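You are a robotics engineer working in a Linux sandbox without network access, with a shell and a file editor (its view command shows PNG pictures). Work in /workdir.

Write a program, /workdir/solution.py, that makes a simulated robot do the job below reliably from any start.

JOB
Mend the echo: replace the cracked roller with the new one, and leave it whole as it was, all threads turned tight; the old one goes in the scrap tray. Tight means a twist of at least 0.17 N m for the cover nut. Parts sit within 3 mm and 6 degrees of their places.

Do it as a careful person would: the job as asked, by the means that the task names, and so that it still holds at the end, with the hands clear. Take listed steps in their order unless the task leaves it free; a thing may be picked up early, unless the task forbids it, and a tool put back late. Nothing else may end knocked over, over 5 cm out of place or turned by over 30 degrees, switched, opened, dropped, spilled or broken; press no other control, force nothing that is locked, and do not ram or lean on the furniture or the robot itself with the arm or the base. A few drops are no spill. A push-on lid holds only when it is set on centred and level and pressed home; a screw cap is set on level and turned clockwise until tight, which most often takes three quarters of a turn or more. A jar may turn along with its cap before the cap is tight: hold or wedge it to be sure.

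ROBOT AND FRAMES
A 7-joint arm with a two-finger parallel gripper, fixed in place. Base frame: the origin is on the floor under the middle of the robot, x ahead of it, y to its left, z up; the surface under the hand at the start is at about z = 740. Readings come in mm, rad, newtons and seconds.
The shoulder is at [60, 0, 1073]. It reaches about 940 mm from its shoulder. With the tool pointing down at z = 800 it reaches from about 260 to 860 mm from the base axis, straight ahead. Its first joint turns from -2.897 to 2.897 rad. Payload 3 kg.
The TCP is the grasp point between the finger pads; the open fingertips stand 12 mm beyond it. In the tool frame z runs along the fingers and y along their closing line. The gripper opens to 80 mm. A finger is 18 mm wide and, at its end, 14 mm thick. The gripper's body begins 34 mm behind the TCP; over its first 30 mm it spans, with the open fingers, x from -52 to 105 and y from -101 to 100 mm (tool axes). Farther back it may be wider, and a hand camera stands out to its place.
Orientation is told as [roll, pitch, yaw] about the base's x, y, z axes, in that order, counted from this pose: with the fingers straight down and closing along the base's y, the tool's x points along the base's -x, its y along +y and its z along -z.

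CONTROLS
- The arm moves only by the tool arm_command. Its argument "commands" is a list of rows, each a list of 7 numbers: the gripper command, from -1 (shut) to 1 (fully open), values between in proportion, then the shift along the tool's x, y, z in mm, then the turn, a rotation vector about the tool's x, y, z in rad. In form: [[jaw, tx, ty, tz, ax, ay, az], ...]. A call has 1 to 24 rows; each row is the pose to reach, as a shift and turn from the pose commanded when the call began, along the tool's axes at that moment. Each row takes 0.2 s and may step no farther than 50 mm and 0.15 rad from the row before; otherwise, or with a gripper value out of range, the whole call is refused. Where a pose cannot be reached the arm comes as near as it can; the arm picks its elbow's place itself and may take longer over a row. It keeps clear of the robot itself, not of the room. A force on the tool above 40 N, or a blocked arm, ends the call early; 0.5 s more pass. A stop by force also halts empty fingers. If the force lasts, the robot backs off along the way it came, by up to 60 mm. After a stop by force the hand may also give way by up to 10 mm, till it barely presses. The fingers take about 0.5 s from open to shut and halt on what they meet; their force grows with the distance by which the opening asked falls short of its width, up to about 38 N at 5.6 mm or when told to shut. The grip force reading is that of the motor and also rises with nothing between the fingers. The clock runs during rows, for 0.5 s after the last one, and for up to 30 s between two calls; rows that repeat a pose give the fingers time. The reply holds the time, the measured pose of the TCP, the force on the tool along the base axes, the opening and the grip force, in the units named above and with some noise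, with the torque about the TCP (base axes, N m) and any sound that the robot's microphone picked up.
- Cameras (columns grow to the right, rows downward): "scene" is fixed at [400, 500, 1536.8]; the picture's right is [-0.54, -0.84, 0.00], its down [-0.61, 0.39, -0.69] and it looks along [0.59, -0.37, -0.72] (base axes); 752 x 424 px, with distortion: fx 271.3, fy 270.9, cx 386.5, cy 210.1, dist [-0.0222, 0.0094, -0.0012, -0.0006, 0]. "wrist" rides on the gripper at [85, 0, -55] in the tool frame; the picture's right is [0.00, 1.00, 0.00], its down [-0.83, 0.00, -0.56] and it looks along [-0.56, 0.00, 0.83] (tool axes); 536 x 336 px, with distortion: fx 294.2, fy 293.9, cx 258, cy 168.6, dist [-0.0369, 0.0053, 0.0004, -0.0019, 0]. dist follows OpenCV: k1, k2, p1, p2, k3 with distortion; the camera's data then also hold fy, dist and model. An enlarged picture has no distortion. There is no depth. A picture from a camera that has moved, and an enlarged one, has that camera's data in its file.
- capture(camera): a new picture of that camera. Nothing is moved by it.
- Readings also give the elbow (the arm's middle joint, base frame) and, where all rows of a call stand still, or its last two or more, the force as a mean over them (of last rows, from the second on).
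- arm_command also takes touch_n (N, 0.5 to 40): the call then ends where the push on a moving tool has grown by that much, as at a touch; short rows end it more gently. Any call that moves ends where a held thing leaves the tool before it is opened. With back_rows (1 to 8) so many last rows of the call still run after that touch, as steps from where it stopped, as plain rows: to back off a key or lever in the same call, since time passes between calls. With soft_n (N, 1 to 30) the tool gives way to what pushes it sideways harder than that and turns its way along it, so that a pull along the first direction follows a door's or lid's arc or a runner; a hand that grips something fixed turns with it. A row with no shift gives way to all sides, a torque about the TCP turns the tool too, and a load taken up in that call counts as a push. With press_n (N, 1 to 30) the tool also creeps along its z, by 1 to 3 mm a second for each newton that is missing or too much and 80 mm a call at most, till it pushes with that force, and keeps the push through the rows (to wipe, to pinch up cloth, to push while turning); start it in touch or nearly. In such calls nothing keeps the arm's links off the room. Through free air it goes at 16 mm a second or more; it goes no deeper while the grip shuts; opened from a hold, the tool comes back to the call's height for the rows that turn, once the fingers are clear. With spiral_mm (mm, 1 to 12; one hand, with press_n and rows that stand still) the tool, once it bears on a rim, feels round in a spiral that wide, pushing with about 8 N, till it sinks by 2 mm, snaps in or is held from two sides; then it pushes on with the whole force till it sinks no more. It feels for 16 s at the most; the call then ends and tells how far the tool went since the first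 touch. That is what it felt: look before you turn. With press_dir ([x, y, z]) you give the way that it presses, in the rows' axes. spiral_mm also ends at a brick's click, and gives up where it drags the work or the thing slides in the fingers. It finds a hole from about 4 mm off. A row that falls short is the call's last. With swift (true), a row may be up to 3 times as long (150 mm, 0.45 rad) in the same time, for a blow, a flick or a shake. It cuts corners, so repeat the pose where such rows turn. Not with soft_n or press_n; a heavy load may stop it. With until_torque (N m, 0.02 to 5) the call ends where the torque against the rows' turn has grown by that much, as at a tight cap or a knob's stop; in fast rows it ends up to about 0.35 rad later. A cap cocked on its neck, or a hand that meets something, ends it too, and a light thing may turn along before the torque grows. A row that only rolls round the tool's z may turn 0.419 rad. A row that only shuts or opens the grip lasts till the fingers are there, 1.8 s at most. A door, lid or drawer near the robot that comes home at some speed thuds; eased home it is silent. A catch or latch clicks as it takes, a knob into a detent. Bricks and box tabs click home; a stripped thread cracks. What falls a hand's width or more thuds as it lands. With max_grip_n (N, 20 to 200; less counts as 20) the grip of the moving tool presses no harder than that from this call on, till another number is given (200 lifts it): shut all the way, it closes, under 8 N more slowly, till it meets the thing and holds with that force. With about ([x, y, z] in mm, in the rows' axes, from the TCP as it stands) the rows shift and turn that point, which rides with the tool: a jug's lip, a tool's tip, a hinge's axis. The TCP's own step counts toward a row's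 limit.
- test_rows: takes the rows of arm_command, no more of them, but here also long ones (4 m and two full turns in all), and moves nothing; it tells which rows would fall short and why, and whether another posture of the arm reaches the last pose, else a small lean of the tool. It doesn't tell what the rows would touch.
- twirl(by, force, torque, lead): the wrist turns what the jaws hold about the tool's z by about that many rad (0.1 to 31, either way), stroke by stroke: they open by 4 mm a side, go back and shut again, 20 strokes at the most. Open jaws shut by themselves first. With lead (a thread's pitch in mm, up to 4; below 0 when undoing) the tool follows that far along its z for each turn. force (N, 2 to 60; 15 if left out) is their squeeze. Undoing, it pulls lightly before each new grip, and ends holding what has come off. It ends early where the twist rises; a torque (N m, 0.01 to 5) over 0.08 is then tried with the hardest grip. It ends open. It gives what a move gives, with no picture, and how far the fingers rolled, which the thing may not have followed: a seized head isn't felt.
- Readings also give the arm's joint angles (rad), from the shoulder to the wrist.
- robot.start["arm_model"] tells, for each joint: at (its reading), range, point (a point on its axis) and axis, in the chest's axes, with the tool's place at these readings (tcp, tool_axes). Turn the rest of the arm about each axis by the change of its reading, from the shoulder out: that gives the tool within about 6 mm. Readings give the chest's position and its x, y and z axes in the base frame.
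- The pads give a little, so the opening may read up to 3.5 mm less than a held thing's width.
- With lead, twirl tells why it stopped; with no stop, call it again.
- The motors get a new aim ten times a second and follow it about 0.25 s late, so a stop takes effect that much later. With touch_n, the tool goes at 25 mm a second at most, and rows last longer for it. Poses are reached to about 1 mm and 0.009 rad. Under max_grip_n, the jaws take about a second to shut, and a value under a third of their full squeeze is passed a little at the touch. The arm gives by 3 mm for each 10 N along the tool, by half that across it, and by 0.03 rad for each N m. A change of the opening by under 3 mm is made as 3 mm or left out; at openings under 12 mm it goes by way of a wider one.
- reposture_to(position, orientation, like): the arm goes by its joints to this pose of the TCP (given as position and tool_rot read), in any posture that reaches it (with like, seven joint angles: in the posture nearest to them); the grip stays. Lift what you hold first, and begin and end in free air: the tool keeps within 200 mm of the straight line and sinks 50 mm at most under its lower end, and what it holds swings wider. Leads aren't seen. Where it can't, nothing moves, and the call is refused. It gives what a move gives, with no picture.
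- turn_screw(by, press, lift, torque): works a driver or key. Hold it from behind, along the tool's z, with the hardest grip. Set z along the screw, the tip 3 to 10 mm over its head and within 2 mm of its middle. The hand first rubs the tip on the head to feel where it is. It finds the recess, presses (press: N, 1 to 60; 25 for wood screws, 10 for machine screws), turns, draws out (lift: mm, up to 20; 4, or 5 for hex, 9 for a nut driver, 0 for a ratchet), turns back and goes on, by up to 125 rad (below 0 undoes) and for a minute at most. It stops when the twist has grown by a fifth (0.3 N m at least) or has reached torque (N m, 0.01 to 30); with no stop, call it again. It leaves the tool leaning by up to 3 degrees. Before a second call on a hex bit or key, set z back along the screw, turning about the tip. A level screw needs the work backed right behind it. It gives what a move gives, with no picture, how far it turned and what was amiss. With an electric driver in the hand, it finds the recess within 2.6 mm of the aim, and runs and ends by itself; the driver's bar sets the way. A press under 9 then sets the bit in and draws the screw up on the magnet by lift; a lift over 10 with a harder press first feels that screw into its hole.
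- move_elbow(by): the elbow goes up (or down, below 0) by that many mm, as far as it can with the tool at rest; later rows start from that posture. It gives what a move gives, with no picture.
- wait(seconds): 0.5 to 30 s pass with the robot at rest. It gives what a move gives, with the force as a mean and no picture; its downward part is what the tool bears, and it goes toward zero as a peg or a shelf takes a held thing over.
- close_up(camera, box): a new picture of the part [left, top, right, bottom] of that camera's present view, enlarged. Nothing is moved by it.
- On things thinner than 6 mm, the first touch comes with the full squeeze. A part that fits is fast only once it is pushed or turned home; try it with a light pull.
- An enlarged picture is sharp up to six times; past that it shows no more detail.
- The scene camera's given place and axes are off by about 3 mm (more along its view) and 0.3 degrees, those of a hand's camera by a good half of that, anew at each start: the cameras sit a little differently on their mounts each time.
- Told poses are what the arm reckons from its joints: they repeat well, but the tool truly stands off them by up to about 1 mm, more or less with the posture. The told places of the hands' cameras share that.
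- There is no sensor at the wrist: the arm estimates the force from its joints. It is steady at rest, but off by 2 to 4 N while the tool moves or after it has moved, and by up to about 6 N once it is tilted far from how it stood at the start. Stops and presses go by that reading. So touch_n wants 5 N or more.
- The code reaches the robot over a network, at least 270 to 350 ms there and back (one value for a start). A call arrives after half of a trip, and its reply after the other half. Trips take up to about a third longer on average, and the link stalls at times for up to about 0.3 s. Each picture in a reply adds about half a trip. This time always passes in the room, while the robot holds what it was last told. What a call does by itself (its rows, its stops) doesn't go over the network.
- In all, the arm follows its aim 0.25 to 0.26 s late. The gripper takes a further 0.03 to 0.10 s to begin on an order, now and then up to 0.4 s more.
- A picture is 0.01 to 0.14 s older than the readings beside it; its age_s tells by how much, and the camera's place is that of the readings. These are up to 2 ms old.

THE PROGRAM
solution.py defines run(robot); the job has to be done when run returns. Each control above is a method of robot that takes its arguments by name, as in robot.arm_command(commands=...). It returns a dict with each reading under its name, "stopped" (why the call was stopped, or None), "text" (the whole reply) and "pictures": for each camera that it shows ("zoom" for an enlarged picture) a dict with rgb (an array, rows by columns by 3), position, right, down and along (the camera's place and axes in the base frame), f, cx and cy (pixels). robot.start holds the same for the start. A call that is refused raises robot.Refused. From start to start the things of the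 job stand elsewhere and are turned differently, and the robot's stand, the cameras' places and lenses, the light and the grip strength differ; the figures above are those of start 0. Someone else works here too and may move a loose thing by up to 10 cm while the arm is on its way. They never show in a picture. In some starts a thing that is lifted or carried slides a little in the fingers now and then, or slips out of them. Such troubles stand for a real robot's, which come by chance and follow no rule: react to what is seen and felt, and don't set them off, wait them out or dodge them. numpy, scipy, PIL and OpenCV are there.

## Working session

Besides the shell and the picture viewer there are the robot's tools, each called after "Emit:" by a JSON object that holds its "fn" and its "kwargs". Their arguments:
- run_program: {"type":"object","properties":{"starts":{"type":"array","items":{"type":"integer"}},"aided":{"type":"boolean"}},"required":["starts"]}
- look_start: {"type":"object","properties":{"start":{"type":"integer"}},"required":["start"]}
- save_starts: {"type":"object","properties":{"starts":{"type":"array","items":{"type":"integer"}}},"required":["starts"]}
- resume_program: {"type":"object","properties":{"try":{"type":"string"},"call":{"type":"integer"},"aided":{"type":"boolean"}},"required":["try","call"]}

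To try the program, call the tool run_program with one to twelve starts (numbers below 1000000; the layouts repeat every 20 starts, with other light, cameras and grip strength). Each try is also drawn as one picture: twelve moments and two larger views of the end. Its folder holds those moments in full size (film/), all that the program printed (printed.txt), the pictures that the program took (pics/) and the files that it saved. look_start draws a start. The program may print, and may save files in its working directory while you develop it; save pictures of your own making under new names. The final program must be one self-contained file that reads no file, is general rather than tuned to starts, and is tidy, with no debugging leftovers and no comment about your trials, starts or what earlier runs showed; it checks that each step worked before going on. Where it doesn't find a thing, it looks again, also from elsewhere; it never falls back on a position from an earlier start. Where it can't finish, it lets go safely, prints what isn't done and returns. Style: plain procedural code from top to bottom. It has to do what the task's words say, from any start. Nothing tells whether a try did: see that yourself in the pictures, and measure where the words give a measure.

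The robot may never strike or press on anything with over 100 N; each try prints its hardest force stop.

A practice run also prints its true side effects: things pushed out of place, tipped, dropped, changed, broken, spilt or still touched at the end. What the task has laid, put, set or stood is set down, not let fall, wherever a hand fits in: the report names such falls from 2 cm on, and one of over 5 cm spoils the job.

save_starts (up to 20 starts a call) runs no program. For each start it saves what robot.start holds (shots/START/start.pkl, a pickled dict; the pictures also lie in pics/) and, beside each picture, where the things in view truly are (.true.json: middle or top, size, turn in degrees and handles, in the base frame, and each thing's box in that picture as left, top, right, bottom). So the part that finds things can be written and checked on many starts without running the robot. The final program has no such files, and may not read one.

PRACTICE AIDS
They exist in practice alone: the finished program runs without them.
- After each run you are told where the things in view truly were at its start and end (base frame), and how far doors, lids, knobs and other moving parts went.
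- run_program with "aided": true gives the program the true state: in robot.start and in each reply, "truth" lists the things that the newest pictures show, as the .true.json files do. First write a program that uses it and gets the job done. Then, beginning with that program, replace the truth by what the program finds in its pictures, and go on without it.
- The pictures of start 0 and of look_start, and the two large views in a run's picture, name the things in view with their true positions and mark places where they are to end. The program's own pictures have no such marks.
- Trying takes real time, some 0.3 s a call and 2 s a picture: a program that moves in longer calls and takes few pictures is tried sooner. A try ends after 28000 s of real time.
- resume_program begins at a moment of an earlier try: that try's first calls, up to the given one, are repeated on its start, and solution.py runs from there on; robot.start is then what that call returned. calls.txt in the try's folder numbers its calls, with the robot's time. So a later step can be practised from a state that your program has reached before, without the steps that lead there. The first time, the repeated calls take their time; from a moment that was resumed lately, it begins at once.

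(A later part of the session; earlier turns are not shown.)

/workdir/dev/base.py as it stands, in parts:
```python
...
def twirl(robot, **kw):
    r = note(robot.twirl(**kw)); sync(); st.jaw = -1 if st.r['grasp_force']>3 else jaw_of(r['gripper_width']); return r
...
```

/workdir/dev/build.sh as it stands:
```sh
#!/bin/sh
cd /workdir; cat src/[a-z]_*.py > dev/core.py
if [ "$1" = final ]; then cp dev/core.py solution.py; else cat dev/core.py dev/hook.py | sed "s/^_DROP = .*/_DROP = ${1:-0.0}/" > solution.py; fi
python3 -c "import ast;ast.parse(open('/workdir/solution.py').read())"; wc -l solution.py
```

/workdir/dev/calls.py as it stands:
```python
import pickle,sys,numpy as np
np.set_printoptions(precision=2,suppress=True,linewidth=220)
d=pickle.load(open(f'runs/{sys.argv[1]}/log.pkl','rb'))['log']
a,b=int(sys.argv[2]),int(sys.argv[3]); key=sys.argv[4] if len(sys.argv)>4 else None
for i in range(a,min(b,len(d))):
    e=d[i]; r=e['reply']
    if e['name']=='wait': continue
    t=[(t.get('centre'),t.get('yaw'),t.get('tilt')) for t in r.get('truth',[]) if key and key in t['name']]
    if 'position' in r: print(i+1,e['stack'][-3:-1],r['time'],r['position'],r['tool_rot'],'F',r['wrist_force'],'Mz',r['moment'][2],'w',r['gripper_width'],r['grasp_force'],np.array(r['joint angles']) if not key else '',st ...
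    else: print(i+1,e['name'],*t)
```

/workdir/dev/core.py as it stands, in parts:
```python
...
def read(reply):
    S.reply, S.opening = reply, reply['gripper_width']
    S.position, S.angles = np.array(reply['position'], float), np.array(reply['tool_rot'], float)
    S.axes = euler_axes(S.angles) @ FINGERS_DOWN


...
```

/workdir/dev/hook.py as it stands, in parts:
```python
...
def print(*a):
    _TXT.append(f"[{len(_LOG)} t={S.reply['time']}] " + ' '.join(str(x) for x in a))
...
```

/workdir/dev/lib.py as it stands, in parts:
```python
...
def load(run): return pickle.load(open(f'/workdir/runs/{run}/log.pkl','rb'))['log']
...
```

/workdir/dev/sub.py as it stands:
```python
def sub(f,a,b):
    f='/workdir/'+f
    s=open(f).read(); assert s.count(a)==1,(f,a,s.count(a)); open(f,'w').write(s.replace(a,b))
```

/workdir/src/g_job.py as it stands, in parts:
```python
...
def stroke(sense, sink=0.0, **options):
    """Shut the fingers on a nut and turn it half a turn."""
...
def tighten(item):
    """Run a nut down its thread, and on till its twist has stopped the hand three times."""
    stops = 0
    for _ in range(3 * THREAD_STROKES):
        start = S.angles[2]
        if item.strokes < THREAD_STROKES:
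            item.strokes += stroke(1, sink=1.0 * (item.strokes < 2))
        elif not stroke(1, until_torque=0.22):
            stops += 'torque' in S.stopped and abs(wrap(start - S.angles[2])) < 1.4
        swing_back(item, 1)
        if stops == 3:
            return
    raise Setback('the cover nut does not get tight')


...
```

View /workdir/runs/023_start117/film.png

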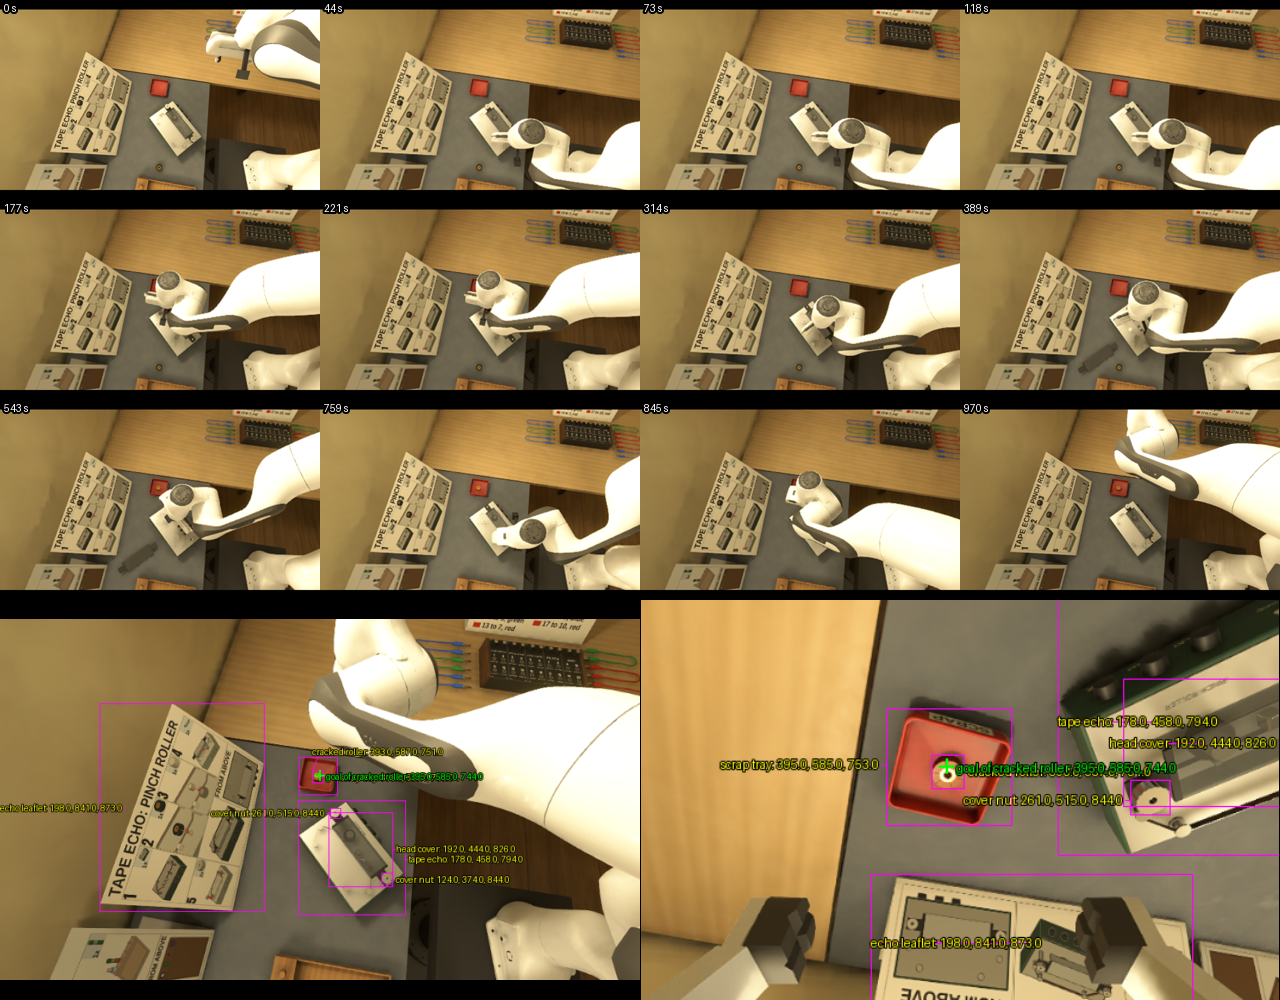

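```bash
cd /workdir && python3 dev/calls.py 023_start119 396 412 zz | cut -c1-200; grep -c . runs/023_start119/calls.txt; sed -n 400,412p runs/023_start119/calls.txt | cut -c1-150
cat > solution.py <<'EOF'
import numpy as np
def run(robot):
    def nut():
        r = robot.capture(camera='wrist')
        return [(t.get('centre') or t.get('middle'), t.get('yaw')) for t in r['truth'] if 'nut' in t['name']]
    def mz():
        r = robot.wait(seconds=2.0)
        return r['moment'][2], r['tool_rot'][2]
    print('open', mz(), mz(), nut())
    robot.arm_command(commands=[[21 / 40 - 1, 0, 0, 0, 0, 0, 0], [-1, 0, 0, 0, 0, 0, 0]], max_grip_n=200)
    print('shut', mz(), mz(), nut())
    for k in range(10):
        r = robot.arm_command(commands=[[-1, 0, 0, 0, 0, 0, 0.012]])
        print('cw', k, mz(), r.get('heard'), nut())
    robot.arm_command(commands=[[32 / 40 - 1, 0, 0, 0, 0, 0, 0]])
    robot.arm_command(commands=[[32 / 40 - 1, 0, 0, 0, 0, 0, -0.1]])
    print('open', mz(), nut())
EOF
```

```text
397 ['move', 'follow'] 835.0 [790.5, 143.9, 852.1] [-0.002, -0.002, 2.066] F [-0.3, -0.4, 0.5] Mz 0.01 w 32.4 0.0   
398 ['tighten', 'stroke'] 836.9 [790.0, 143.4, 852.1] [0.0, -0.005, 1.602] F [1.5, -2.3, 0.4] Mz 0.06 w 22.4 43.1  stopped in row 5:  
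399 ['tighten', 'swing_back'] 838.5 [790.0, 144.2, 852.6] [-0.002, -0.001, 2.073] F [-0.8, -0.6, 0.0] Mz -0.06 w 32.4 0.1   
400 ['move', 'follow'] 839.6 [790.1, 143.6, 851.3] [0.0, -0.004, 2.066] F [-0.6, -0.5, -0.8] Mz -0.02 w 32.4 0.0   
401 ['tighten', 'stroke'] 841.2 [790.1, 143.7, 851.4] [0.0, -0.004, 2.068] F [1.7, 0.5, 0.0] Mz -0.14 w 22.7 43.8  stopped in row 3:  
402 ['tighten', 'swing_back'] 842.6 [790.1, 143.6, 851.4] [0.0, -0.004, 2.059] F [1.0, -0.9, -0.1] Mz -0.1 w 32.4 0.0   
403 ['move', 'follow'] 843.7 [790.1, 143.6, 851.6] [0.0, -0.004, 2.068] F [0.6, -0.5, -0.5] Mz -0.06 w 32.4 0.1   
404 ['tighten', 'stroke'] 845.6 [789.9, 144.0, 851.6] [-0.002, 0.002, 2.017] F [0.5, -0.5, 1.9] Mz -0.02 w 22.7 42.7  stopped in row 4:  
405 ['tighten', 'swing_back'] 846.8 [790.4, 143.1, 851.5] [-0.002, 0.002, 2.065] F [0.3, 0.3, 0.3] Mz 0.1 w 32.4 0.0   
406 ['move', 'follow'] 847.9 [789.3, 143.9, 852.4] [-0.002, 0.002, 2.065] F [1.0, 0.4, 0.7] Mz 0.08 w 32.4 0.0   
407 ['move', 'follow'] 849.1 [789.8, 143.9, 900.0] [-0.002, 0.002, 2.063] F [0.0, -0.4, 0.1] Mz 0.05 w 32.4 0.1   
408 ['move', 'follow'] 851.9 [789.3, 142.5, 918.6] [0.002, 0.003, 0.993] F [0.4, -1.7, 0.5] Mz 0.02 w 79.7 0.1   
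409 close_up
410 ['move', 'follow'] 855.7 [788.0, 146.0, 918.3] [0.0, 0.002, -0.503] F [-0.6, 0.4, 0.3] Mz 0.01 w 79.7 0.0   
411 close_up
412 ['move', 'follow'] 857.7 [787.6, 145.4, 976.1] [0.0, 0.002, -0.497] F [0.4, -0.9, -0.9] Mz -0.11 w 79.7 0.1   
426
400 839.6 s arm_command
401 841.2 s arm_command
402 842.6 s arm_command
403 843.7 s arm_command
404 845.6 s arm_command
405 846.8 s arm_command
406 847.9 s arm_command
407 849.1 s arm_command
408 851.9 s arm_command
409 852.2 s close_up
410 855.7 s arm_command
411 856.0 s close_up
412 857.7 s arm_command
```

Emit:
{"fn": "resume_program", "kwargs": {"try": "023_start119", "call": 406, "aided": true}}

```text
start 119: the program ran to its end; ended at 911 s after 41 calls; force stops 0; side effects: none; picture: runs/024_start119/film.png
truly, at the start (base frame, mm): tape echo middle [743.0, 233.0, 794.0], turned -50.0 degrees; new roller middle [454.0, 199.0, 747.0], turned 30.0 degrees; head cover middle [728.0, 220.0, 826.0], turned -50.0 degrees; cover nut middle [666.0, 296.0, 844.0], turned -50.0 degrees; cover nut middle [791.0, 145.0, 844.0], turned -50.0 degrees; scrap tray top [580.0, 93.0, 744.0], turned 106.0 degrees; scrap tray middle [580.0, 93.0, 753.0], turned 106.0 degrees; caddy middle [293.0, 434.0, 766.0], turned -45.0 degrees
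truly, at the end (base frame, mm): tape echo middle [742.0, 232.0, 794.0], turned -50.0 degrees; new roller middle [750.0, 192.0, 811.0], turned 23.0 degrees; head cover middle [727.0, 220.0, 826.0], turned -50.0 degrees; cover nut middle [665.0, 295.0, 844.0], turned 81.0 degrees; cover nut middle [790.0, 144.0, 844.0], turned -81.0 degrees; cracked roller middle [583.0, 98.0, 751.0], turned -29.0 degrees; scrap tray top [580.0, 93.0, 744.0], turned 106.0 degrees; scrap tray middle [580.0, 93.0, 753.0], turned 106.0 degrees; echo leaflet middle [856.0, 438.0, 873.0], turned -47.0 degrees
open (0.07, 2.065) (0.08, 2.065) [([665.0, 295.0, 844.0], 81.0), ([790.0, 144.0, 844.0], -81.0)]
shut (-0.04, 2.061) (0.01, 2.061) [([665.0, 295.0, 844.0], 81.0), ([790.0, 144.0, 844.0], -80.0)]
cw 0 (-0.04, 2.051) None [([665.0, 295.0, 844.0], 81.0), ([790.0, 144.0, 844.0], -80.0)]
cw 1 (0.01, 2.04) None [([665.0, 295.0, 844.0], 81.0), ([790.0, 144.0, 844.0], -80.0)]
cw 2 (-0.02, 2.03) None [([665.0, 295.0, 844.0], 81.0), ([790.0, 144.0, 844.0], -80.0)]
cw 3 (0.07, 2.018) None [([665.0, 295.0, 844.0], 81.0), ([790.0, 144.0, 844.0], -80.0)]
cw 4 (0.08, 2.007) None [([665.0, 295.0, 844.0], 81.0), ([790.0, 144.0, 844.0], -80.0)]
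cw 5 (0.1, 1.996) None [([665.0, 295.0, 844.0], 81.0), ([790.0, 144.0, 844.0], -80.0)]
cw 6 (0.07, 1.981) None [([665.0, 295.0, 844.0], 81.0), ([790.0, 144.0, 844.0], -80.0)]
cw 7 (0.12, 1.972) None [([665.0, 295.0, 844.0], 81.0), ([790.0, 144.0, 844.0], -81.0)]
cw 8 (0.13, 1.96) None [([665.0, 295.0, 844.0], 81.0), ([790.0, 144.0, 844.0], -81.0)]
cw 9 (0.12, 1.944) None [([665.0, 295.0, 844.0], 81.0), ([790.0, 144.0, 844.0], -81.0)]
open (0.07, 2.045) [([665.0, 295.0, 844.0], 81.0), ([790.0, 144.0, 844.0], -81.0)]
```

```bash
cd /workdir && cat > solution.py <<'EOF'
import numpy as np
def run(robot):
    def nut():
        r = robot.capture(camera='wrist')
        return [t.get('yaw') for t in r['truth'] if 'nut' in t['name']]
    def mz():
        rs = [robot.wait(seconds=0.5) for _ in range(6)]
        return round(float(np.mean([r['moment'][2] for r in rs])), 3), round(float(np.std([r['moment'][2] for r in rs])), 3), rs[-1]['tool_rot'][2]
    print('open', mz(), nut())
    robot.arm_command(commands=[[21 / 40 - 1, 0, 0, 0, 0, 0, 0], [-1, 0, 0, 0, 0, 0, 0]], max_grip_n=200)
    print('shut', mz(), nut())
    for k in range(16):
        r = robot.arm_command(commands=[[-1, 0, 0, 0, 0, 0, 0.04]])
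        print('cw', k, mz(), r.get('heard'), r['gripper_width'], nut())
    robot.arm_command(commands=[[32 / 40 - 1, 0, 0, 0, 0, 0, 0]])
    print('open', mz(), nut())
    robot.arm_command(commands=[[32 / 40 - 1, 0, 0, 0, 0, 0, 0.1]])
    print('open, turned on', mz(), nut())
EOF
```

```text
(no output)
```

Emit:
{"fn": "resume_program", "kwargs": {"try": "023_start119", "call": 406, "aided": true}}

```text
start 119: the program ran to its end; ended at 1040 s after 159 calls; force stops 0; side effects: none; picture: runs/025_start119/film.png
truly, at the start (base frame, mm): tape echo middle [743.0, 233.0, 794.0], turned -50.0 degrees; new roller middle [454.0, 199.0, 747.0], turned 30.0 degrees; head cover middle [728.0, 220.0, 826.0], turned -50.0 degrees; cover nut middle [666.0, 296.0, 844.0], turned -50.0 degrees; cover nut middle [791.0, 145.0, 844.0], turned -50.0 degrees; scrap tray top [580.0, 93.0, 744.0], turned 106.0 degrees; scrap tray middle [580.0, 93.0, 753.0], turned 106.0 degrees; caddy middle [293.0, 434.0, 766.0], turned -45.0 degrees
truly, at the end (base frame, mm): tape echo middle [742.0, 232.0, 794.0], turned -50.0 degrees; head cover middle [727.0, 220.0, 826.0], turned -50.0 degrees; cover nut middle [665.0, 295.0, 844.0], turned 81.0 degrees; cover nut middle [790.0, 144.0, 844.0], turned -84.0 degrees; cracked roller middle [583.0, 98.0, 751.0], turned -29.0 degrees; scrap tray top [580.0, 93.0, 744.0], turned 106.0 degrees; scrap tray middle [580.0, 93.0, 753.0], turned 106.0 degrees; echo leaflet middle [856.0, 438.0, 873.0], turned -47.0 degrees
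open (0.067, 0.007, 2.065) [81.0, -81.0]
shut (-0.042, 0.021, 2.061) [81.0, -80.0]
cw 0 (-0.017, 0.015, 2.025) None 22.4 [81.0, -80.0]
cw 1 (0.137, 0.027, 1.986) None 22.4 [81.0, -80.0]
cw 2 (0.223, 0.022, 1.948) None 22.7 [81.0, -81.0]
cw 3 (0.192, 0.027, 1.908) None 22.7 [81.0, -82.0]
cw 4 (0.268, 0.025, 1.871) None 22.7 [81.0, -84.0]
cw 5 (0.277, 0.012, 1.831) None 22.7 [81.0, -85.0]
cw 6 (0.227, 0.037, 1.787) None 22.7 [81.0, -85.0]
cw 7 (0.223, 0.03, 1.751) None 22.7 [81.0, -86.0]
cw 8 (0.143, 0.063, 1.705) None 23.0 [81.0, -86.0]
cw 9 (0.085, 0.05, 1.67) None 23.0 [81.0, -86.0]
cw 10 (0.01, 0.025, 1.625) None 23.0 [81.0, -87.0]
cw 11 (0.09, 0.056, 1.586) None 23.0 [81.0, -87.0]
cw 12 (-0.055, 0.035, 1.545) None 23.0 [81.0, -86.0]
cw 13 (-0.003, 0.034, 1.504) None 22.7 [81.0, -86.0]
cw 14 (-0.118, 0.025, 1.466) None 22.7 [81.0, -84.0]
cw 15 (-0.05, 0.07, 1.426) None 22.4 [81.0, -84.0]
open (-0.035, 0.008, 1.426) [81.0, -84.0]
open, turned on (-0.128, 0.007, 1.328) [81.0, -84.0]
```

```bash
cd /workdir && cat > solution.py <<'EOF'
import numpy as np
def run(robot):
    def nut():
        r = robot.capture(camera='wrist')
        return [t.get('yaw') for t in r['truth'] if 'nut' in t['name']][-1]
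    def mz():
        rs = [robot.wait(seconds=0.5) for _ in range(4)]
        return round(float(np.mean([r['moment'][2] for r in rs])), 2), rs[-1]['tool_rot'][2]
    j = 32 / 40 - 1
    for d in (0.04, -0.04):
        out = []
        for k in range(6):
            robot.arm_command(commands=[[j, 0, 0, 0, 0, 0, d]]); out.append(mz()[0])
        print('free', d, out)
    robot.arm_command(commands=[[21 / 40 - 1, 0, 0, 0, 0, 0, 0], [-1, 0, 0, 0, 0, 0, 0]], max_grip_n=200)
    print('shut', mz(), nut())
    for d, n in ((-0.04, 18), (0.04, 24)):
        out = []
        for k in range(n):
            r = robot.arm_command(commands=[[-1, 0, 0, 0, 0, 0, d]])
            out.append(f"{mz()[0]}/{nut():.0f}/{r['gripper_width']}")
        print('turn', d, *out)
    robot.arm_command(commands=[[j, 0, 0, 0, 0, 0, 0]])
    print('open', mz(), nut())
EOF
```

```text
(no output)
```

Emit:
{"fn": "resume_program", "kwargs": {"try": "023_start119", "call": 406, "aided": true}}

```text
start 119: the program ran to its end; ended at 1232 s after 324 calls; force stops 0; side effects: none; picture: runs/026_start119/film.png
truly, at the start (base frame, mm): tape echo middle [743.0, 233.0, 794.0], turned -50.0 degrees; new roller middle [454.0, 199.0, 747.0], turned 30.0 degrees; head cover middle [728.0, 220.0, 826.0], turned -50.0 degrees; cover nut middle [666.0, 296.0, 844.0], turned -50.0 degrees; cover nut middle [791.0, 145.0, 844.0], turned -50.0 degrees; scrap tray top [580.0, 93.0, 744.0], turned 106.0 degrees; scrap tray middle [580.0, 93.0, 753.0], turned 106.0 degrees; caddy middle [293.0, 434.0, 766.0], turned -45.0 degrees
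truly, at the end (base frame, mm): tape echo middle [742.0, 232.0, 794.0], turned -50.0 degrees; new roller middle [750.0, 192.0, 811.0], turned 23.0 degrees; head cover middle [727.0, 220.0, 826.0], turned -50.0 degrees; cover nut middle [665.0, 295.0, 844.0], turned 82.0 degrees; cover nut middle [790.0, 144.0, 844.0], turned -85.0 degrees; cracked roller middle [583.0, 98.0, 751.0], turned -29.0 degrees; scrap tray top [580.0, 93.0, 744.0], turned 106.0 degrees; scrap tray middle [580.0, 93.0, 753.0], turned 106.0 degrees; echo leaflet middle [856.0, 438.0, 873.0], turned -47.0 degrees
free 0.04 [0.03, 0.01, 0.0, -0.03, -0.04, -0.11]
free -0.04 [-0.07, -0.01, -0.1, -0.1, -0.02, -0.01]
shut (-0.1, 2.064) -80.0
turn -0.04 -0.09/-78/22.7 -0.02/-75/22.7 -0.05/-73/22.7 -0.03/-70/22.4 0.01/-67/22.4 0.02/-65/22.4 0.04/-62/22.4 0.01/-60/22.4 0.02/-57/22.4 -0.04/-55/22.4 -0.01/-52/22.4 -0.1/-50/22.4 -0.1/-48/22.4 -0.03/-46/22.4 -0.1/-43/22.4 -0.06/-41/22.4 -0.03/-39/22.4 -0.09/-36/22.4
turn 0.04 -0.06/-38/22.4 -0.05/-41/22.4 -0.06/-43/22.4 -0.05/-45/22.4 -0.17/-47/22.4 -0.21/-49/22.4 -0.15/-52/22.4 -0.06/-54/22.4 0.05/-56/22.4 0.07/-58/22.4 -0.04/-61/22.4 0.04/-62/22.4 0.04/-65/22.4 0.08/-67/22.4 0.09/-69/22.4 -0.01/-71/22.4 0.04/-73/22.4 0.03/-75/22.4 0.09/-76/22.4 0.15/-78/22.7 0.11/-80/22.7 0.18/-82/22.7 0.17/-84/22.7 0.06/-85/22.7
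open (-0.01, 1.822) -85.0
```

```bash
cd /workdir && python3 dev/calls.py 023_start119 20 30 zz | cut -c1-200; cat > solution.py <<'EOF'
import numpy as np
def run(robot):
    P = np.array(robot.start['position'])
    def nut():
        r = robot.capture(camera='wrist')
        return min([t for t in r['truth'] if 'nut' in t['name']], key=lambda t: np.linalg.norm(np.array(t['centre']) - P))['yaw']
    def mz(n=4):
        rs = [robot.wait(seconds=0.5) for _ in range(n)]
        return round(float(np.mean([r['moment'][2] for r in rs])), 2)
    j = 32 / 40 - 1
    print('open', mz(), nut(), robot.start['tool_rot'])
    r = robot.arm_command(commands=[[21 / 40 - 1, 0, 0, 0, 0, 0, 0], [-1, 0, 0, 0, 0, 0, 0]], max_grip_n=200)
    print('shut', mz(), nut(), r['gripper_width'], r['grasp_force'])
    for d, n in ((0.04, 24), (-0.04, 26), (0.04, 30)):
        out = []
        for k in range(n):
            r = robot.arm_command(commands=[[-1, 0, 0, 0, 0, 0, d]])
            out.append(f"{np.degrees(r['tool_rot'][2]):.0f}:{mz(2)}/{nut():.0f}/{r['gripper_width']}")
        print('turn', d, *out)
    robot.arm_command(commands=[[j, 0, 0, 0, 0, 0, 0]])
    print('open', mz(), nut())
EOF
```

```text
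21 ['move', 'follow'] 45.1 [664.9, 296.6, 914.9] [0.004, -0.002, -0.81] F [-0.1, -1.1, -0.6] Mz 0.06 w 32.7 0.0   
22 close_up
23 capture
24 ['move', 'follow'] 48.8 [666.3, 296.0, 872.4] [-0.005, -0.005, -0.815] F [-0.5, -0.8, -0.2] Mz 0.09 w 32.7 0.0   
25 ['move', 'follow'] 50.5 [665.9, 295.3, 852.1] [0.0, 0.007, -0.815] F [1.3, -0.4, -0.2] Mz 0.06 w 32.7 0.1   
26 ['unscrew', 'stroke'] 53.8 [665.4, 296.1, 852.7] [0.002, 0.0, 2.328] F [-3.9, -2.1, 1.6] Mz 0.09 w 23.0 43.2   
27 ['unscrew', 'swing_back'] 56.8 [665.8, 296.1, 852.5] [-0.002, 0.004, -0.822] F [0.9, -1.9, -1.2] Mz 0.02 w 31.9 0.1   
28 ['move', 'follow'] 57.8 [665.9, 295.8, 852.4] [-0.002, 0.003, -0.819] F [1.0, -1.6, -1.0] Mz 0.04 w 31.9 0.1   
29 ['unscrew', 'stroke'] 61.1 [665.4, 296.0, 852.6] [0.0, 0.0, 2.326] F [1.4, -0.9, -0.5] Mz 0.0 w 23.0 43.7   
30 ['unscrew', 'swing_back'] 63.9 [665.8, 295.6, 852.2] [0.005, -0.004, -0.824] F [-0.5, -1.3, -1.3] Mz 0.06 w 32.1 0.0   
```

Emit:
{"fn": "resume_program", "kwargs": {"try": "023_start119", "call": 25, "aided": true}}

```text
start 119: the program ran to its end; ended at 413 s after 337 calls; force stops 0; side effects: none; picture: runs/027_start119/film.png
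truly, at the start (base frame, mm): tape echo middle [743.0, 233.0, 794.0], turned -50.0 degrees; new roller middle [454.0, 199.0, 747.0], turned 30.0 degrees; head cover middle [728.0, 220.0, 826.0], turned -50.0 degrees; cover nut middle [666.0, 296.0, 844.0], turned -50.0 degrees; cover nut middle [791.0, 145.0, 844.0], turned -50.0 degrees; scrap tray top [580.0, 93.0, 744.0], turned 106.0 degrees; scrap tray middle [580.0, 93.0, 753.0], turned 106.0 degrees; caddy middle [293.0, 434.0, 766.0], turned -45.0 degrees
truly, at the end (base frame, mm): tape echo middle [743.0, 233.0, 794.0], turned -50.0 degrees; new roller middle [454.0, 199.0, 747.0], turned 30.0 degrees; head cover middle [728.0, 220.0, 826.0], turned -50.0 degrees; cover nut middle [666.0, 296.0, 844.0], turned -86.0 degrees; scrap tray top [580.0, 93.0, 744.0], turned 106.0 degrees; echo leaflet middle [856.0, 438.0, 873.0], turned -47.0 degrees; scrap tray middle [580.0, 93.0, 753.0], turned 106.0 degrees; caddy middle [293.0, 434.0, 766.0], turned -45.0 degrees
open 0.07 -50.0 [0.0, 0.007, -0.815]
shut 0.08 -50.0 23.0 43.6
turn 0.04 -49:0.09/-53/23.0 -51:0.15/-55/23.0 -54:0.1/-58/23.0 -56:0.06/-60/23.0 -58:-0.01/-62/23.0 -60:0.03/-64/23.0 -63:0.1/-66/23.0 -65:0.1/-69/23.0 -67:0.09/-71/23.0 -69:0.16/-73/23.0 -71:0.22/-75/23.0 -74:0.11/-75/23.0 -76:0.18/-75/23.0 -78:0.1/-75/23.0 -81:-0.01/-76/23.0 -83:-0.01/-75/22.7 -86:0.04/-75/22.7 -88:-0.02/-75/22.7 -90:0.01/-75/22.4 -92:0.08/-76/22.4 -94:0.02/-78/22.7 -97:0.09/-79/22.7 -99:0.18/-81/22.7 -101:0.16/-83/22.7
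turn -0.04 -100:0.03/-83/22.7 -98:-0.06/-83/22.4 -96:-0.08/-82/22.4 -93:-0.04/-80/22.7 -91:-0.05/-78/22.7 -89:-0.07/-76/22.7 -86:0.04/-73/22.7 -84:0.01/-71/22.7 -82:0.06/-68/22.7 -79:0.03/-66/22.4 -77:0.08/-64/22.4 -74:0.13/-61/22.4 -72:0.07/-59/22.4 -70:0.04/-57/22.4 -67:0.05/-54/22.4 -65:0.04/-52/22.4 -63:0.02/-50/22.4 -60:0.02/-47/22.4 -58:0.04/-45/22.4 -56:0.07/-43/22.4 -54:-0.04/-40/22.4 -52:-0.01/-38/22.4 -49:0.08/-36/22.4 -47:0.05/-33/22.4 -44:0.07/-31/22.4 -42:0.05/-29/22.4
turn 0.04 -45:0.07/-31/22.4 -47:0.04/-33/22.4 -49:0.09/-35/22.4 -51:0.1/-37/22.4 -54:0.17/-40/22.4 -56:0.1/-42/22.4 -58:0.11/-44/22.4 -60:0.04/-46/22.4 -63:0.04/-49/22.4 -65:0.07/-51/22.4 -67:0.04/-53/22.4 -70:0.1/-56/22.4 -72:0.05/-58/22.4 -74:0.11/-60/22.4 -76:0.1/-62/22.4 -79:0.06/-64/22.4 -81:0.06/-66/22.4 -83:0.1/-68/22.4 -85:0.1/-70/22.4 -88:0.04/-72/22.4 -90:0.07/-74/22.4 -92:0.12/-76/22.4 -94:0.1/-77/22.7 -96:0.12/-79/22.7 -99:0.09/-81/22.7 -101:0.18/-83/22.7 -103:0.2/-85/22.7 -106:0.11/-85/22.7 -108:0.21/-86/22.7 -110:0.17/-86/23.0
open 0.07 -86.0
```

```bash
cd /workdir && cat > solution.py <<'EOF'
import numpy as np
def run(robot):
    P = np.array(robot.start['position']); Y0 = robot.start['tool_rot'][2]; st = dict(r=robot.start)
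    def nut():
        r = robot.capture(camera='wrist')
        return min([t for t in r['truth'] if 'nut' in t['name']], key=lambda t: np.linalg.norm(np.array(t['centre']) - P))['yaw']
    j = 32 / 40 - 1
    def cmd(rows, **k):
        st['r'] = r = robot.arm_command(commands=rows, **k)
        if r.get('heard'): print('HEARD', r['heard'])
        return r
    def roll(jaw, a, step=0.4):
        n = int(abs(a) / step) + 1
        return [[jaw, 0, 0, 0, 0, 0, a * (k + 1) / n] for k in range(n)]
    shut = [[21 / 40 - 1, 0, 0, 0, 0, 0, 0], [-1, 0, 0, 0, 0, 0, 0]]
    def go(yaw):
        cmd([[j, 0, 0, 0, 0, 0, 0]] + roll(j, st['r']['tool_rot'][2] - yaw))
    def loosen():
        n = nut()
        go(Y0); cmd(shut + roll(-1, -np.radians(-20 - n)), max_grip_n=200); go(Y0 + 1.6)
        return nut()
    for torque in (0.17, 0.25, 0.4):
        a = loosen()
        st['r'] = r = robot.twirl(by=3.0, torque=torque, lead=0.8)
        print('twirl', torque, a, '->', nut(), r.get('heard'), [l for l in r['text'].split('\n') if 'roll' in l or 'twist' in l or 'stop' in l])
    for step in (0.4, 0.15, 0.05):
        for rep in range(2):
            a = loosen(); total = np.radians(90 + 15 * rep) if step > 0.1 else 1.0
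            if step < 0.1: cmd(shut + roll(-1, 0.6 + 0.25 * rep), max_grip_n=200); rows = roll(-1, total, step)
            else: rows = shut + roll(-1, total, step)
            r = cmd(rows, max_grip_n=200); b = nut(); cmd([[j, 0, 0, 0, 0, 0, 0]])
            print('plain', step, a, '->', b, nut(), r['gripper_width'], r['moment'][2], r['stopped'])
EOF
```

```text
(no output)
```

Emit:
{"fn": "resume_program", "kwargs": {"try": "023_start119", "call": 25, "aided": true}}

```text
start 119: the program ran to its end; ended at 200 s after 77 calls; force stops 0; side effects: none; picture: runs/028_start119/film.png
truly, at the start (base frame, mm): tape echo middle [743.0, 233.0, 794.0], turned -50.0 degrees; new roller middle [454.0, 199.0, 747.0], turned 30.0 degrees; head cover middle [728.0, 220.0, 826.0], turned -50.0 degrees; cover nut middle [666.0, 296.0, 844.0], turned -50.0 degrees; cover nut middle [791.0, 145.0, 844.0], turned -50.0 degrees; scrap tray top [580.0, 93.0, 744.0], turned 106.0 degrees; scrap tray middle [580.0, 93.0, 753.0], turned 106.0 degrees; caddy middle [293.0, 434.0, 766.0], turned -45.0 degrees
truly, at the end (base frame, mm): tape echo middle [743.0, 233.0, 794.0], turned -50.0 degrees; new roller middle [454.0, 199.0, 747.0], turned 30.0 degrees; head cover middle [728.0, 220.0, 826.0], turned -50.0 degrees; cover nut middle [665.0, 296.0, 844.0], turned -87.0 degrees; scrap tray top [580.0, 93.0, 744.0], turned 106.0 degrees; echo leaflet middle [856.0, 438.0, 873.0], turned -47.0 degrees; scrap tray middle [580.0, 93.0, 753.0], turned 106.0 degrees; caddy middle [293.0, 434.0, 766.0], turned -45.0 degrees
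twirl 0.17 -20.0 -> -73.0 None ['fingers rolled: 1.117', 'stopped: the twist at the wrist rose to the torque asked for']
twirl 0.25 -20.0 -> -74.0 None ['fingers rolled: 3.002']
twirl 0.4 -19.0 -> -73.0 None ['fingers rolled: 3.002']
plain 0.4 -20.0 -> -86.0 -86.0 22.7 0.3 None
plain 0.4 -26.0 -> -89.0 -89.0 23.0 0.12 None
plain 0.15 -25.0 -> -87.0 -87.0 22.7 0.39 None
plain 0.15 -25.0 -> -88.0 -88.0 23.0 0.07 None
plain 0.05 -24.0 -> -86.0 -86.0 22.7 0.35 None
plain 0.05 -26.0 -> -87.0 -87.0 23.0 0.11 None
```

```bash
cd /workdir && python3 - <<'EOF'
import pickle,glob,os,numpy as np
for p in sorted(glob.glob('runs/02[23]_*')):
    d=pickle.load(open(p+'/log.pkl','rb'))['log']
    f=[e['reply']['grasp_force'] for e in d if 'stroke' in e['stack']]
    first=[i+1 for i,e in enumerate(d) if 'stroke' in e['stack']][0]
    st=[(i+1,round((e['reply']['tool_rot'][2]-d[i-1]['reply']['tool_rot'][2]+3.14)%6.283-3.14,2)) for i,e in enumerate(d) if 'tighten' in e['stack'] and e['reply']['stopped']]
    print(os.path.basename(p),np.median(f),first,*[f'{a}:{-b}' for a,b in st])
EOF
cat > solution.py <<'EOF'
import numpy as np
def run(robot):
    P = np.array(robot.start['position']); Y0 = robot.start['tool_rot'][2]; st = dict(r=robot.start)
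    def nut():
        r = robot.capture(camera='wrist')
        return min([t for t in r['truth'] if 'nut' in t['name']], key=lambda t: np.linalg.norm(np.array(t['centre']) - P))['yaw']
    j = 32 / 40 - 1
    def cmd(rows, **k):
        st['r'] = r = robot.arm_command(commands=rows, **k)
        if r.get('heard') or r['stopped']: print('HEARD', r.get('heard'), r['stopped'])
        return r
    def roll(jaw, a, step=0.4):
        n = int(abs(a) / step) + 1
        return [[jaw, 0, 0, 0, 0, 0, a * (k + 1) / n] for k in range(n)]
    shut = [[21 / 40 - 1, 0, 0, 0, 0, 0, 0], [-1, 0, 0, 0, 0, 0, 0]]
    def go(yaw):
        cmd([[j, 0, 0, 0, 0, 0, 0]] + roll(j, (st['r']['tool_rot'][2] - yaw + 3.5) % (2 * np.pi) - 3.5))
    n0 = nut()
    def loosen(extra):
        n = nut()
        go(Y0); cmd(shut + roll(-1, -np.radians(n0 - 25 - n)), max_grip_n=200); go(Y0 + 2.4 + extra)
        return nut() - n0
    for kind in ('stop', 'open'):
        out = []
        for k in range(6):
            a = loosen(np.radians(5 * k))
            if kind == 'stop':
                r = cmd(shut + roll(-1, np.pi / 2 + np.radians(0)) + [[-1, 0, 0, 0, 0, 0, np.pi / 2]], max_grip_n=200); cmd([[j, 0, 0, 0, 0, 0, 0]])
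            else:
                r = cmd(shut + [[-1 if i < 6 else j, 0, 0, 0, 0, 0, np.pi * i / 8] for i in (1, 2, 3, 4, 5, 6, 7, 8, 8)], max_grip_n=200)
            out.append(f"{a:.0f}>{nut() - n0:.0f}({r['moment'][2]})")
        print(kind, *out)
    out = []
    for k in range(10):
        go(Y0 + 2.4 + np.radians(7 * k))
        cmd(shut + [[-1 if i < 6 else j, 0, 0, 0, 0, 0, np.pi * i / 8] for i in (1, 2, 3, 4, 5, 6, 7, 8, 8)], max_grip_n=200)
        out.append(nut() - n0)
    print('repeat', out)
EOF
```

```text
022_start100 35.3 25 325:0.27 328:0.12 331:0.1 394:0.33 397:0.06 400:0.01
022_start101 35.3 24 354:0.41 357:0.03 360:0.08 423:0.41 426:-0.0 429:0.02
022_start102 36.3 25 347:0.45 350:0.04 353:0.1 416:0.26 419:0.52 422:0.06
022_start103 42.1 25 332:0.47 335:0.03 338:0.05 401:0.31 404:0.06 407:0.33
022_start104 35.3 24 330:0.44 333:0.06 336:0.09 469:0.34 472:0.13 475:0.44
022_start105 40.150000000000006 24 292:2.01 295:0.48 298:1.0 301:1.48 304:1.88 307:2.19
022_start106 46.1 24 350:0.44 353:0.01 356:0.03 419:0.27 422:0.23 425:0.4
022_start107 46.1 24 333:0.49 336:0.01 339:0.16 402:0.25 405:0.54 408:0.06
022_start108 37.4 26 329:0.21 332:0.33 335:0.02 398:0.42 401:0.01 404:0.05
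022_start109 45.2 25 348:0.21 351:0.48 354:0.03 417:0.51 420:0.1 423:0.26
022_start110 45.2 25 346:0.38 349:0.29 352:0.35 415:0.15 418:0.2 421:0.04
022_start111 35.4 25 328:0.41 331:0.07 334:0.09 397:0.66 400:0.13 403:0.02
023_start105 40.2 24 327:0.71 330:0.29 333:0.03 396:0.34 399:0.05 402:0.08
023_start112 42.1 24 323:0.93 326:-0.0 329:0.0 392:0.45 395:0.11 398:0.31
023_start113 46.0 24 323:0.37 326:0.05 329:0.47 392:0.43 395:-0.0 398:0.04
023_start114 39.3 24 329:0.2 332:0.33 335:0.33 398:0.22 401:0.35 404:0.0
023_start115 36.4 24 328:0.47 331:0.18 334:0.27 397:0.48 400:0.03 403:0.08
023_start116 39.3 24 329:0.29 332:0.42 335:0.01 398:0.41 401:0.01 404:0.02
023_start117 41.2 24 348:0.32 351:0.45 354:0.05 417:0.72 420:0.29 423:0.04
023_start118 42.1 34 338:0.23 341:0.35 344:0.01 407:0.36 410:0.09 413:0.26
023_start119 43.2 26 329:0.42 332:0.05 335:0.07 398:0.46 401:-0.0 404:0.05
```

Emit:
{"fn": "resume_program", "kwargs": {"try": "023_start119", "call": 25, "aided": true}}

```text
start 119: the program ran to its end; ended at 248 s after 121 calls; force stops 0; side effects: none; picture: runs/029_start119/film.png
truly, at the start (base frame, mm): tape echo middle [743.0, 233.0, 794.0], turned -50.0 degrees; new roller middle [454.0, 199.0, 747.0], turned 30.0 degrees; head cover middle [728.0, 220.0, 826.0], turned -50.0 degrees; cover nut middle [666.0, 296.0, 844.0], turned -50.0 degrees; cover nut middle [791.0, 145.0, 844.0], turned -50.0 degrees; scrap tray top [580.0, 93.0, 744.0], turned 106.0 degrees; scrap tray middle [580.0, 93.0, 753.0], turned 106.0 degrees; caddy middle [293.0, 434.0, 766.0], turned -45.0 degrees
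truly, at the end (base frame, mm): tape echo middle [743.0, 233.0, 794.0], turned -50.0 degrees; new roller middle [454.0, 199.0, 747.0], turned 30.0 degrees; head cover middle [727.0, 221.0, 826.0], turned -50.0 degrees; cover nut middle [665.0, 296.0, 844.0], turned -93.0 degrees; scrap tray top [580.0, 93.0, 744.0], turned 106.0 degrees; echo leaflet middle [856.0, 438.0, 873.0], turned -47.0 degrees; scrap tray middle [580.0, 93.0, 753.0], turned 106.0 degrees; caddy middle [293.0, 434.0, 766.0], turned -45.0 degrees
stop -25>-41(0.33) -28>-40(0.2) -30>-39(0.28) -30>-40(0.04) -30>-39(-0.04) -30>-40(0.06)
open -29>-40(-0.01) -30>-40(0.03) -29>-39(0.0) -30>-40(0.09) -30>-40(0.11) -30>-40(-0.02)
repeat [-40.0, -41.0, -41.0, -41.0, -41.0, -42.0, -42.0, -42.0, -42.0, -43.0]
```

```bash
cd /workdir && cat > solution.py <<'EOF'
import numpy as np
def run(robot):
    P = np.array(robot.start['position']); Y0 = robot.start['tool_rot'][2]; st = dict(r=robot.start)
    def nut():
        r = robot.capture(camera='wrist')
        return min([t for t in r['truth'] if 'nut' in t['name']], key=lambda t: np.linalg.norm(np.array(t['centre']) - P))['yaw']
    j = 32 / 40 - 1
    def cmd(rows, **k):
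        st['r'] = r = robot.arm_command(commands=rows, **k)
        if r.get('heard') or r['stopped']: print('HEARD', r.get('heard'), r['stopped'])
        return r
    def roll(jaw, a, step=0.4):
        n = int(abs(a) / step) + 1
        return [[jaw, 0, 0, 0, 0, 0, a * (k + 1) / n] for k in range(n)]
    shut = [[21 / 40 - 1, 0, 0, 0, 0, 0, 0], [-1, 0, 0, 0, 0, 0, 0]]
    def go(yaw):
        cmd([[j, 0, 0, 0, 0, 0, 0]] + roll(j, (st['r']['tool_rot'][2] - yaw + 3.5) % (2 * np.pi) - 3.5))
    n0 = nut()
    go(Y0 + 3.0)
    cmd(shut + [[-1, 0, 0, 0, 0, 0, np.pi * i / 8] for i in (1, 2, 3, 4, 5, 6, 7, 8, 8)], max_grip_n=200)
    print('stall', nut() - n0, st['r']['grasp_force'])
    for y in (1.0, 2.0):
        res = []
        for jaw in (j, -1):
            go(Y0 + y + 0.2); go(Y0 + y)
            if jaw < j: cmd(shut, max_grip_n=200)
            m, a = [], []
            for k in range(20):
                r = cmd([[jaw, 0, 0, 0, 0, 0, 0.06]]); m.append((r['moment'][2] + robot.wait(seconds=0.5)['moment'][2]) / 2)
                if jaw < j: a.append(int(nut() - n0))
            res.append(np.array(m))
        print('free', res[0].round(2).tolist()); print('twist', (res[1] - res[0]).round(2).tolist()); print('nut', a)
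    go(Y0)
EOF
```

```text
(no output)
```

Emit:
{"fn": "resume_program", "kwargs": {"try": "022_start100", "call": 24, "aided": true}}

```text
start 100: the program ran to its end; ended at 277 s after 215 calls; force stops 0; side effects: none; picture: runs/030_start100/film.png
truly, at the start (base frame, mm): tape echo middle [600.0, 324.0, 794.0], turned -20.0 degrees; new roller middle [575.0, 16.0, 747.0], turned 74.0 degrees; head cover middle [593.0, 305.0, 826.0], turned -20.0 degrees; cover nut middle [501.0, 338.0, 844.0], turned -20.0 degrees; cover nut middle [685.0, 272.0, 844.0], turned -20.0 degrees; scrap tray top [728.0, 113.0, 744.0], turned -87.0 degrees; scrap tray middle [728.0, 113.0, 753.0], turned -87.0 degrees
truly, at the end (base frame, mm): tape echo middle [599.0, 324.0, 794.0], turned -20.0 degrees; new roller middle [575.0, 16.0, 747.0], turned 74.0 degrees; head cover middle [593.0, 305.0, 826.0], turned -20.0 degrees; cover nut middle [500.0, 338.0, 844.0], turned -63.0 degrees; cover nut middle [685.0, 272.0, 844.0], turned -19.0 degrees; caddy middle [293.0, 434.0, 766.0], turned -45.0 degrees; scrap tray middle [728.0, 113.0, 753.0], turned -87.0 degrees; echo leaflet middle [855.0, 437.0, 873.0], turned -43.0 degrees; head cleaner bottle middle [269.0, 643.0, 780.0], turned -45.0 degrees; caddy leaflet middle [526.0, 766.0, 873.0], turned -45.0 degrees
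stall -36.0 34.4
free [-0.0, -0.06, 0.12, 0.15, 0.14, 0.02, 0.07, 0.08, 0.02, -0.04, 0.02, 0.04, -0.04, -0.06, -0.12, 0.1, 0.14, 0.06, 0.04, -0.08]
twist [0.24, 0.26, 0.17, 0.01, 0.05, 0.17, 0.13, -0.12, -0.02, 0.18, 0.24, 0.25, 0.29, 0.38, 0.05, -0.11, -0.23, -0.2, 0.26, 0.22]
nut [-37, -37, -38, -38, -38, -39, -39, -39, -39, -39, -39, -39, -40, -40, -40, -40, -40, -40, -40, -40]
free [0.1, 0.12, 0.13, 0.08, 0.04, 0.0, -0.02, 0.0, -0.08, -0.02, 0.2, 0.1, -0.04, -0.04, -0.02, -0.06, -0.14, 0.02, -0.06, -0.08]
twist [0.07, 0.16, 0.04, 0.24, 0.16, 0.28, 0.11, 0.09, 0.16, 0.14, -0.04, 0.19, 0.2, 0.22, 0.12, 0.2, 0.05, -0.22, 0.19, 0.41]
nut [-40, -41, -41, -41, -42, -42, -42, -42, -42, -42, -42, -42, -43, -43, -43, -43, -43, -43, -43, -43]
```

```bash
cd /workdir && cat > /tmp/ed.py <<'EOF'
exec(open('dev/sub.py').read())
g='src/g_job.py'
sub(g,'''    """Run a nut down its thread, and on till its twist has stopped the hand three times."""
    stops = 0
''','''    """Run a nut down till its twist has stopped the hand three times, then as far on as the grip can turn it."""
    stops, is_tight = 0, False
''')
sub(g,'''        elif not stroke(1, until_torque=0.22):
''','''        elif stops == 3:
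            is_tight = stroke(1)
        elif not stroke(1, until_torque=0.22):
''')
sub(g,'''        if stops == 3:
            return
''','''        if is_tight:
            return
''')
EOF
python3 /tmp/ed.py; sed -n '/^def tighten/,/^$/p' src/g_job.py; dev/build.sh 0.33; cat dev/drops.py
```

```text
def tighten(item):
    """Run a nut down till its twist has stopped the hand three times, then as far on as the grip can turn it."""
    stops, is_tight = 0, False
    for _ in range(3 * THREAD_STROKES):
        start = S.angles[2]
        if item.strokes < THREAD_STROKES:
            item.strokes += stroke(1, sink=1.0 * (item.strokes < 2))
        elif stops == 3:
            is_tight = stroke(1)
        elif not stroke(1, until_torque=0.22):
            stops += 'torque' in S.stopped and abs(wrap(start - S.angles[2])) < 1.4
        swing_back(item, 1)
        if is_tight:
            return
    raise Setback('the cover nut does not get tight')

1508 solution.py
exec(open('/workdir/dev/lib.py').read())
# outcome of every drop: first locate zoom pictures in which the truth lists the part
L=[]
for run in sys.argv[1:]:
    log=load(run); last=None
    idx=[i for i,e in enumerate(log) if 'search' in e['stack'] and not any('search' in log[k]['stack'] for k in range(max(0,i-1),i))]
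    for i0 in idx:
        e=next(e for e in log[i0:] if 'state' in e); items=e['state']['items']
        lost=[it for it in items if it['lost']]
        if not lost: continue
        it=lost[0]; S.echo=e['state']['echo']
        T=[]
        for k in range(i0,min(i0+14,len(log))):
            T+=[t for t in log[k]['reply'].get('truth',[]) if t['name']==it['name'] and 'centre' in t and all(np.linalg.norm(o['middle']-t['centre'])>6 for o in items if o is not it)]
        if not T: print(run,i0,it['name'],'from',in_echo_frame(it['middle']).round(),'NOT IN VIEW'); continue
        t=T[-1]; c=np.array(t['centre'],float)
        print(run[4:],i0,it['name'],'from',in_echo_frame(it['middle']).round(),'to',in_echo_frame(c).round(),'tilt',t['tilt'])
        best=None
        for k in range(i0,min(i0+45,len(log))):
            if log[k]['name']=='close_up' or (log[k]['name']=='capture'):
                v=restore(log[k]); p=project(v,c)
                if 60<p[0]<476 and 50<p[1]<286 and any(np.linalg.norm(np.array(u.get('centre',(0,0,0)))-c)<3 for u in log[k]['reply'].get('truth',[])):
                    s=pixels_per_mm(v,c)
                    if best is None or s>best[0]+0.1: best=s,v,p
        if best and t['tilt']>5:
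            s,v,p=best; h=int((130 if 'head' in it['name'] else 30)*s); im=np.pad(draw(v,None),((h,h),(h,h),(0,0)))[int(p[1]):int(p[1])+2*h,int(p[0]):int(p[0])+2*h]
            L.append(label(cv2.resize(im,(260,260),interpolation=cv2.INTER_CUBIC),f"{run[9:]} {i0} t{t['tilt']}"))
save(L,6)
```

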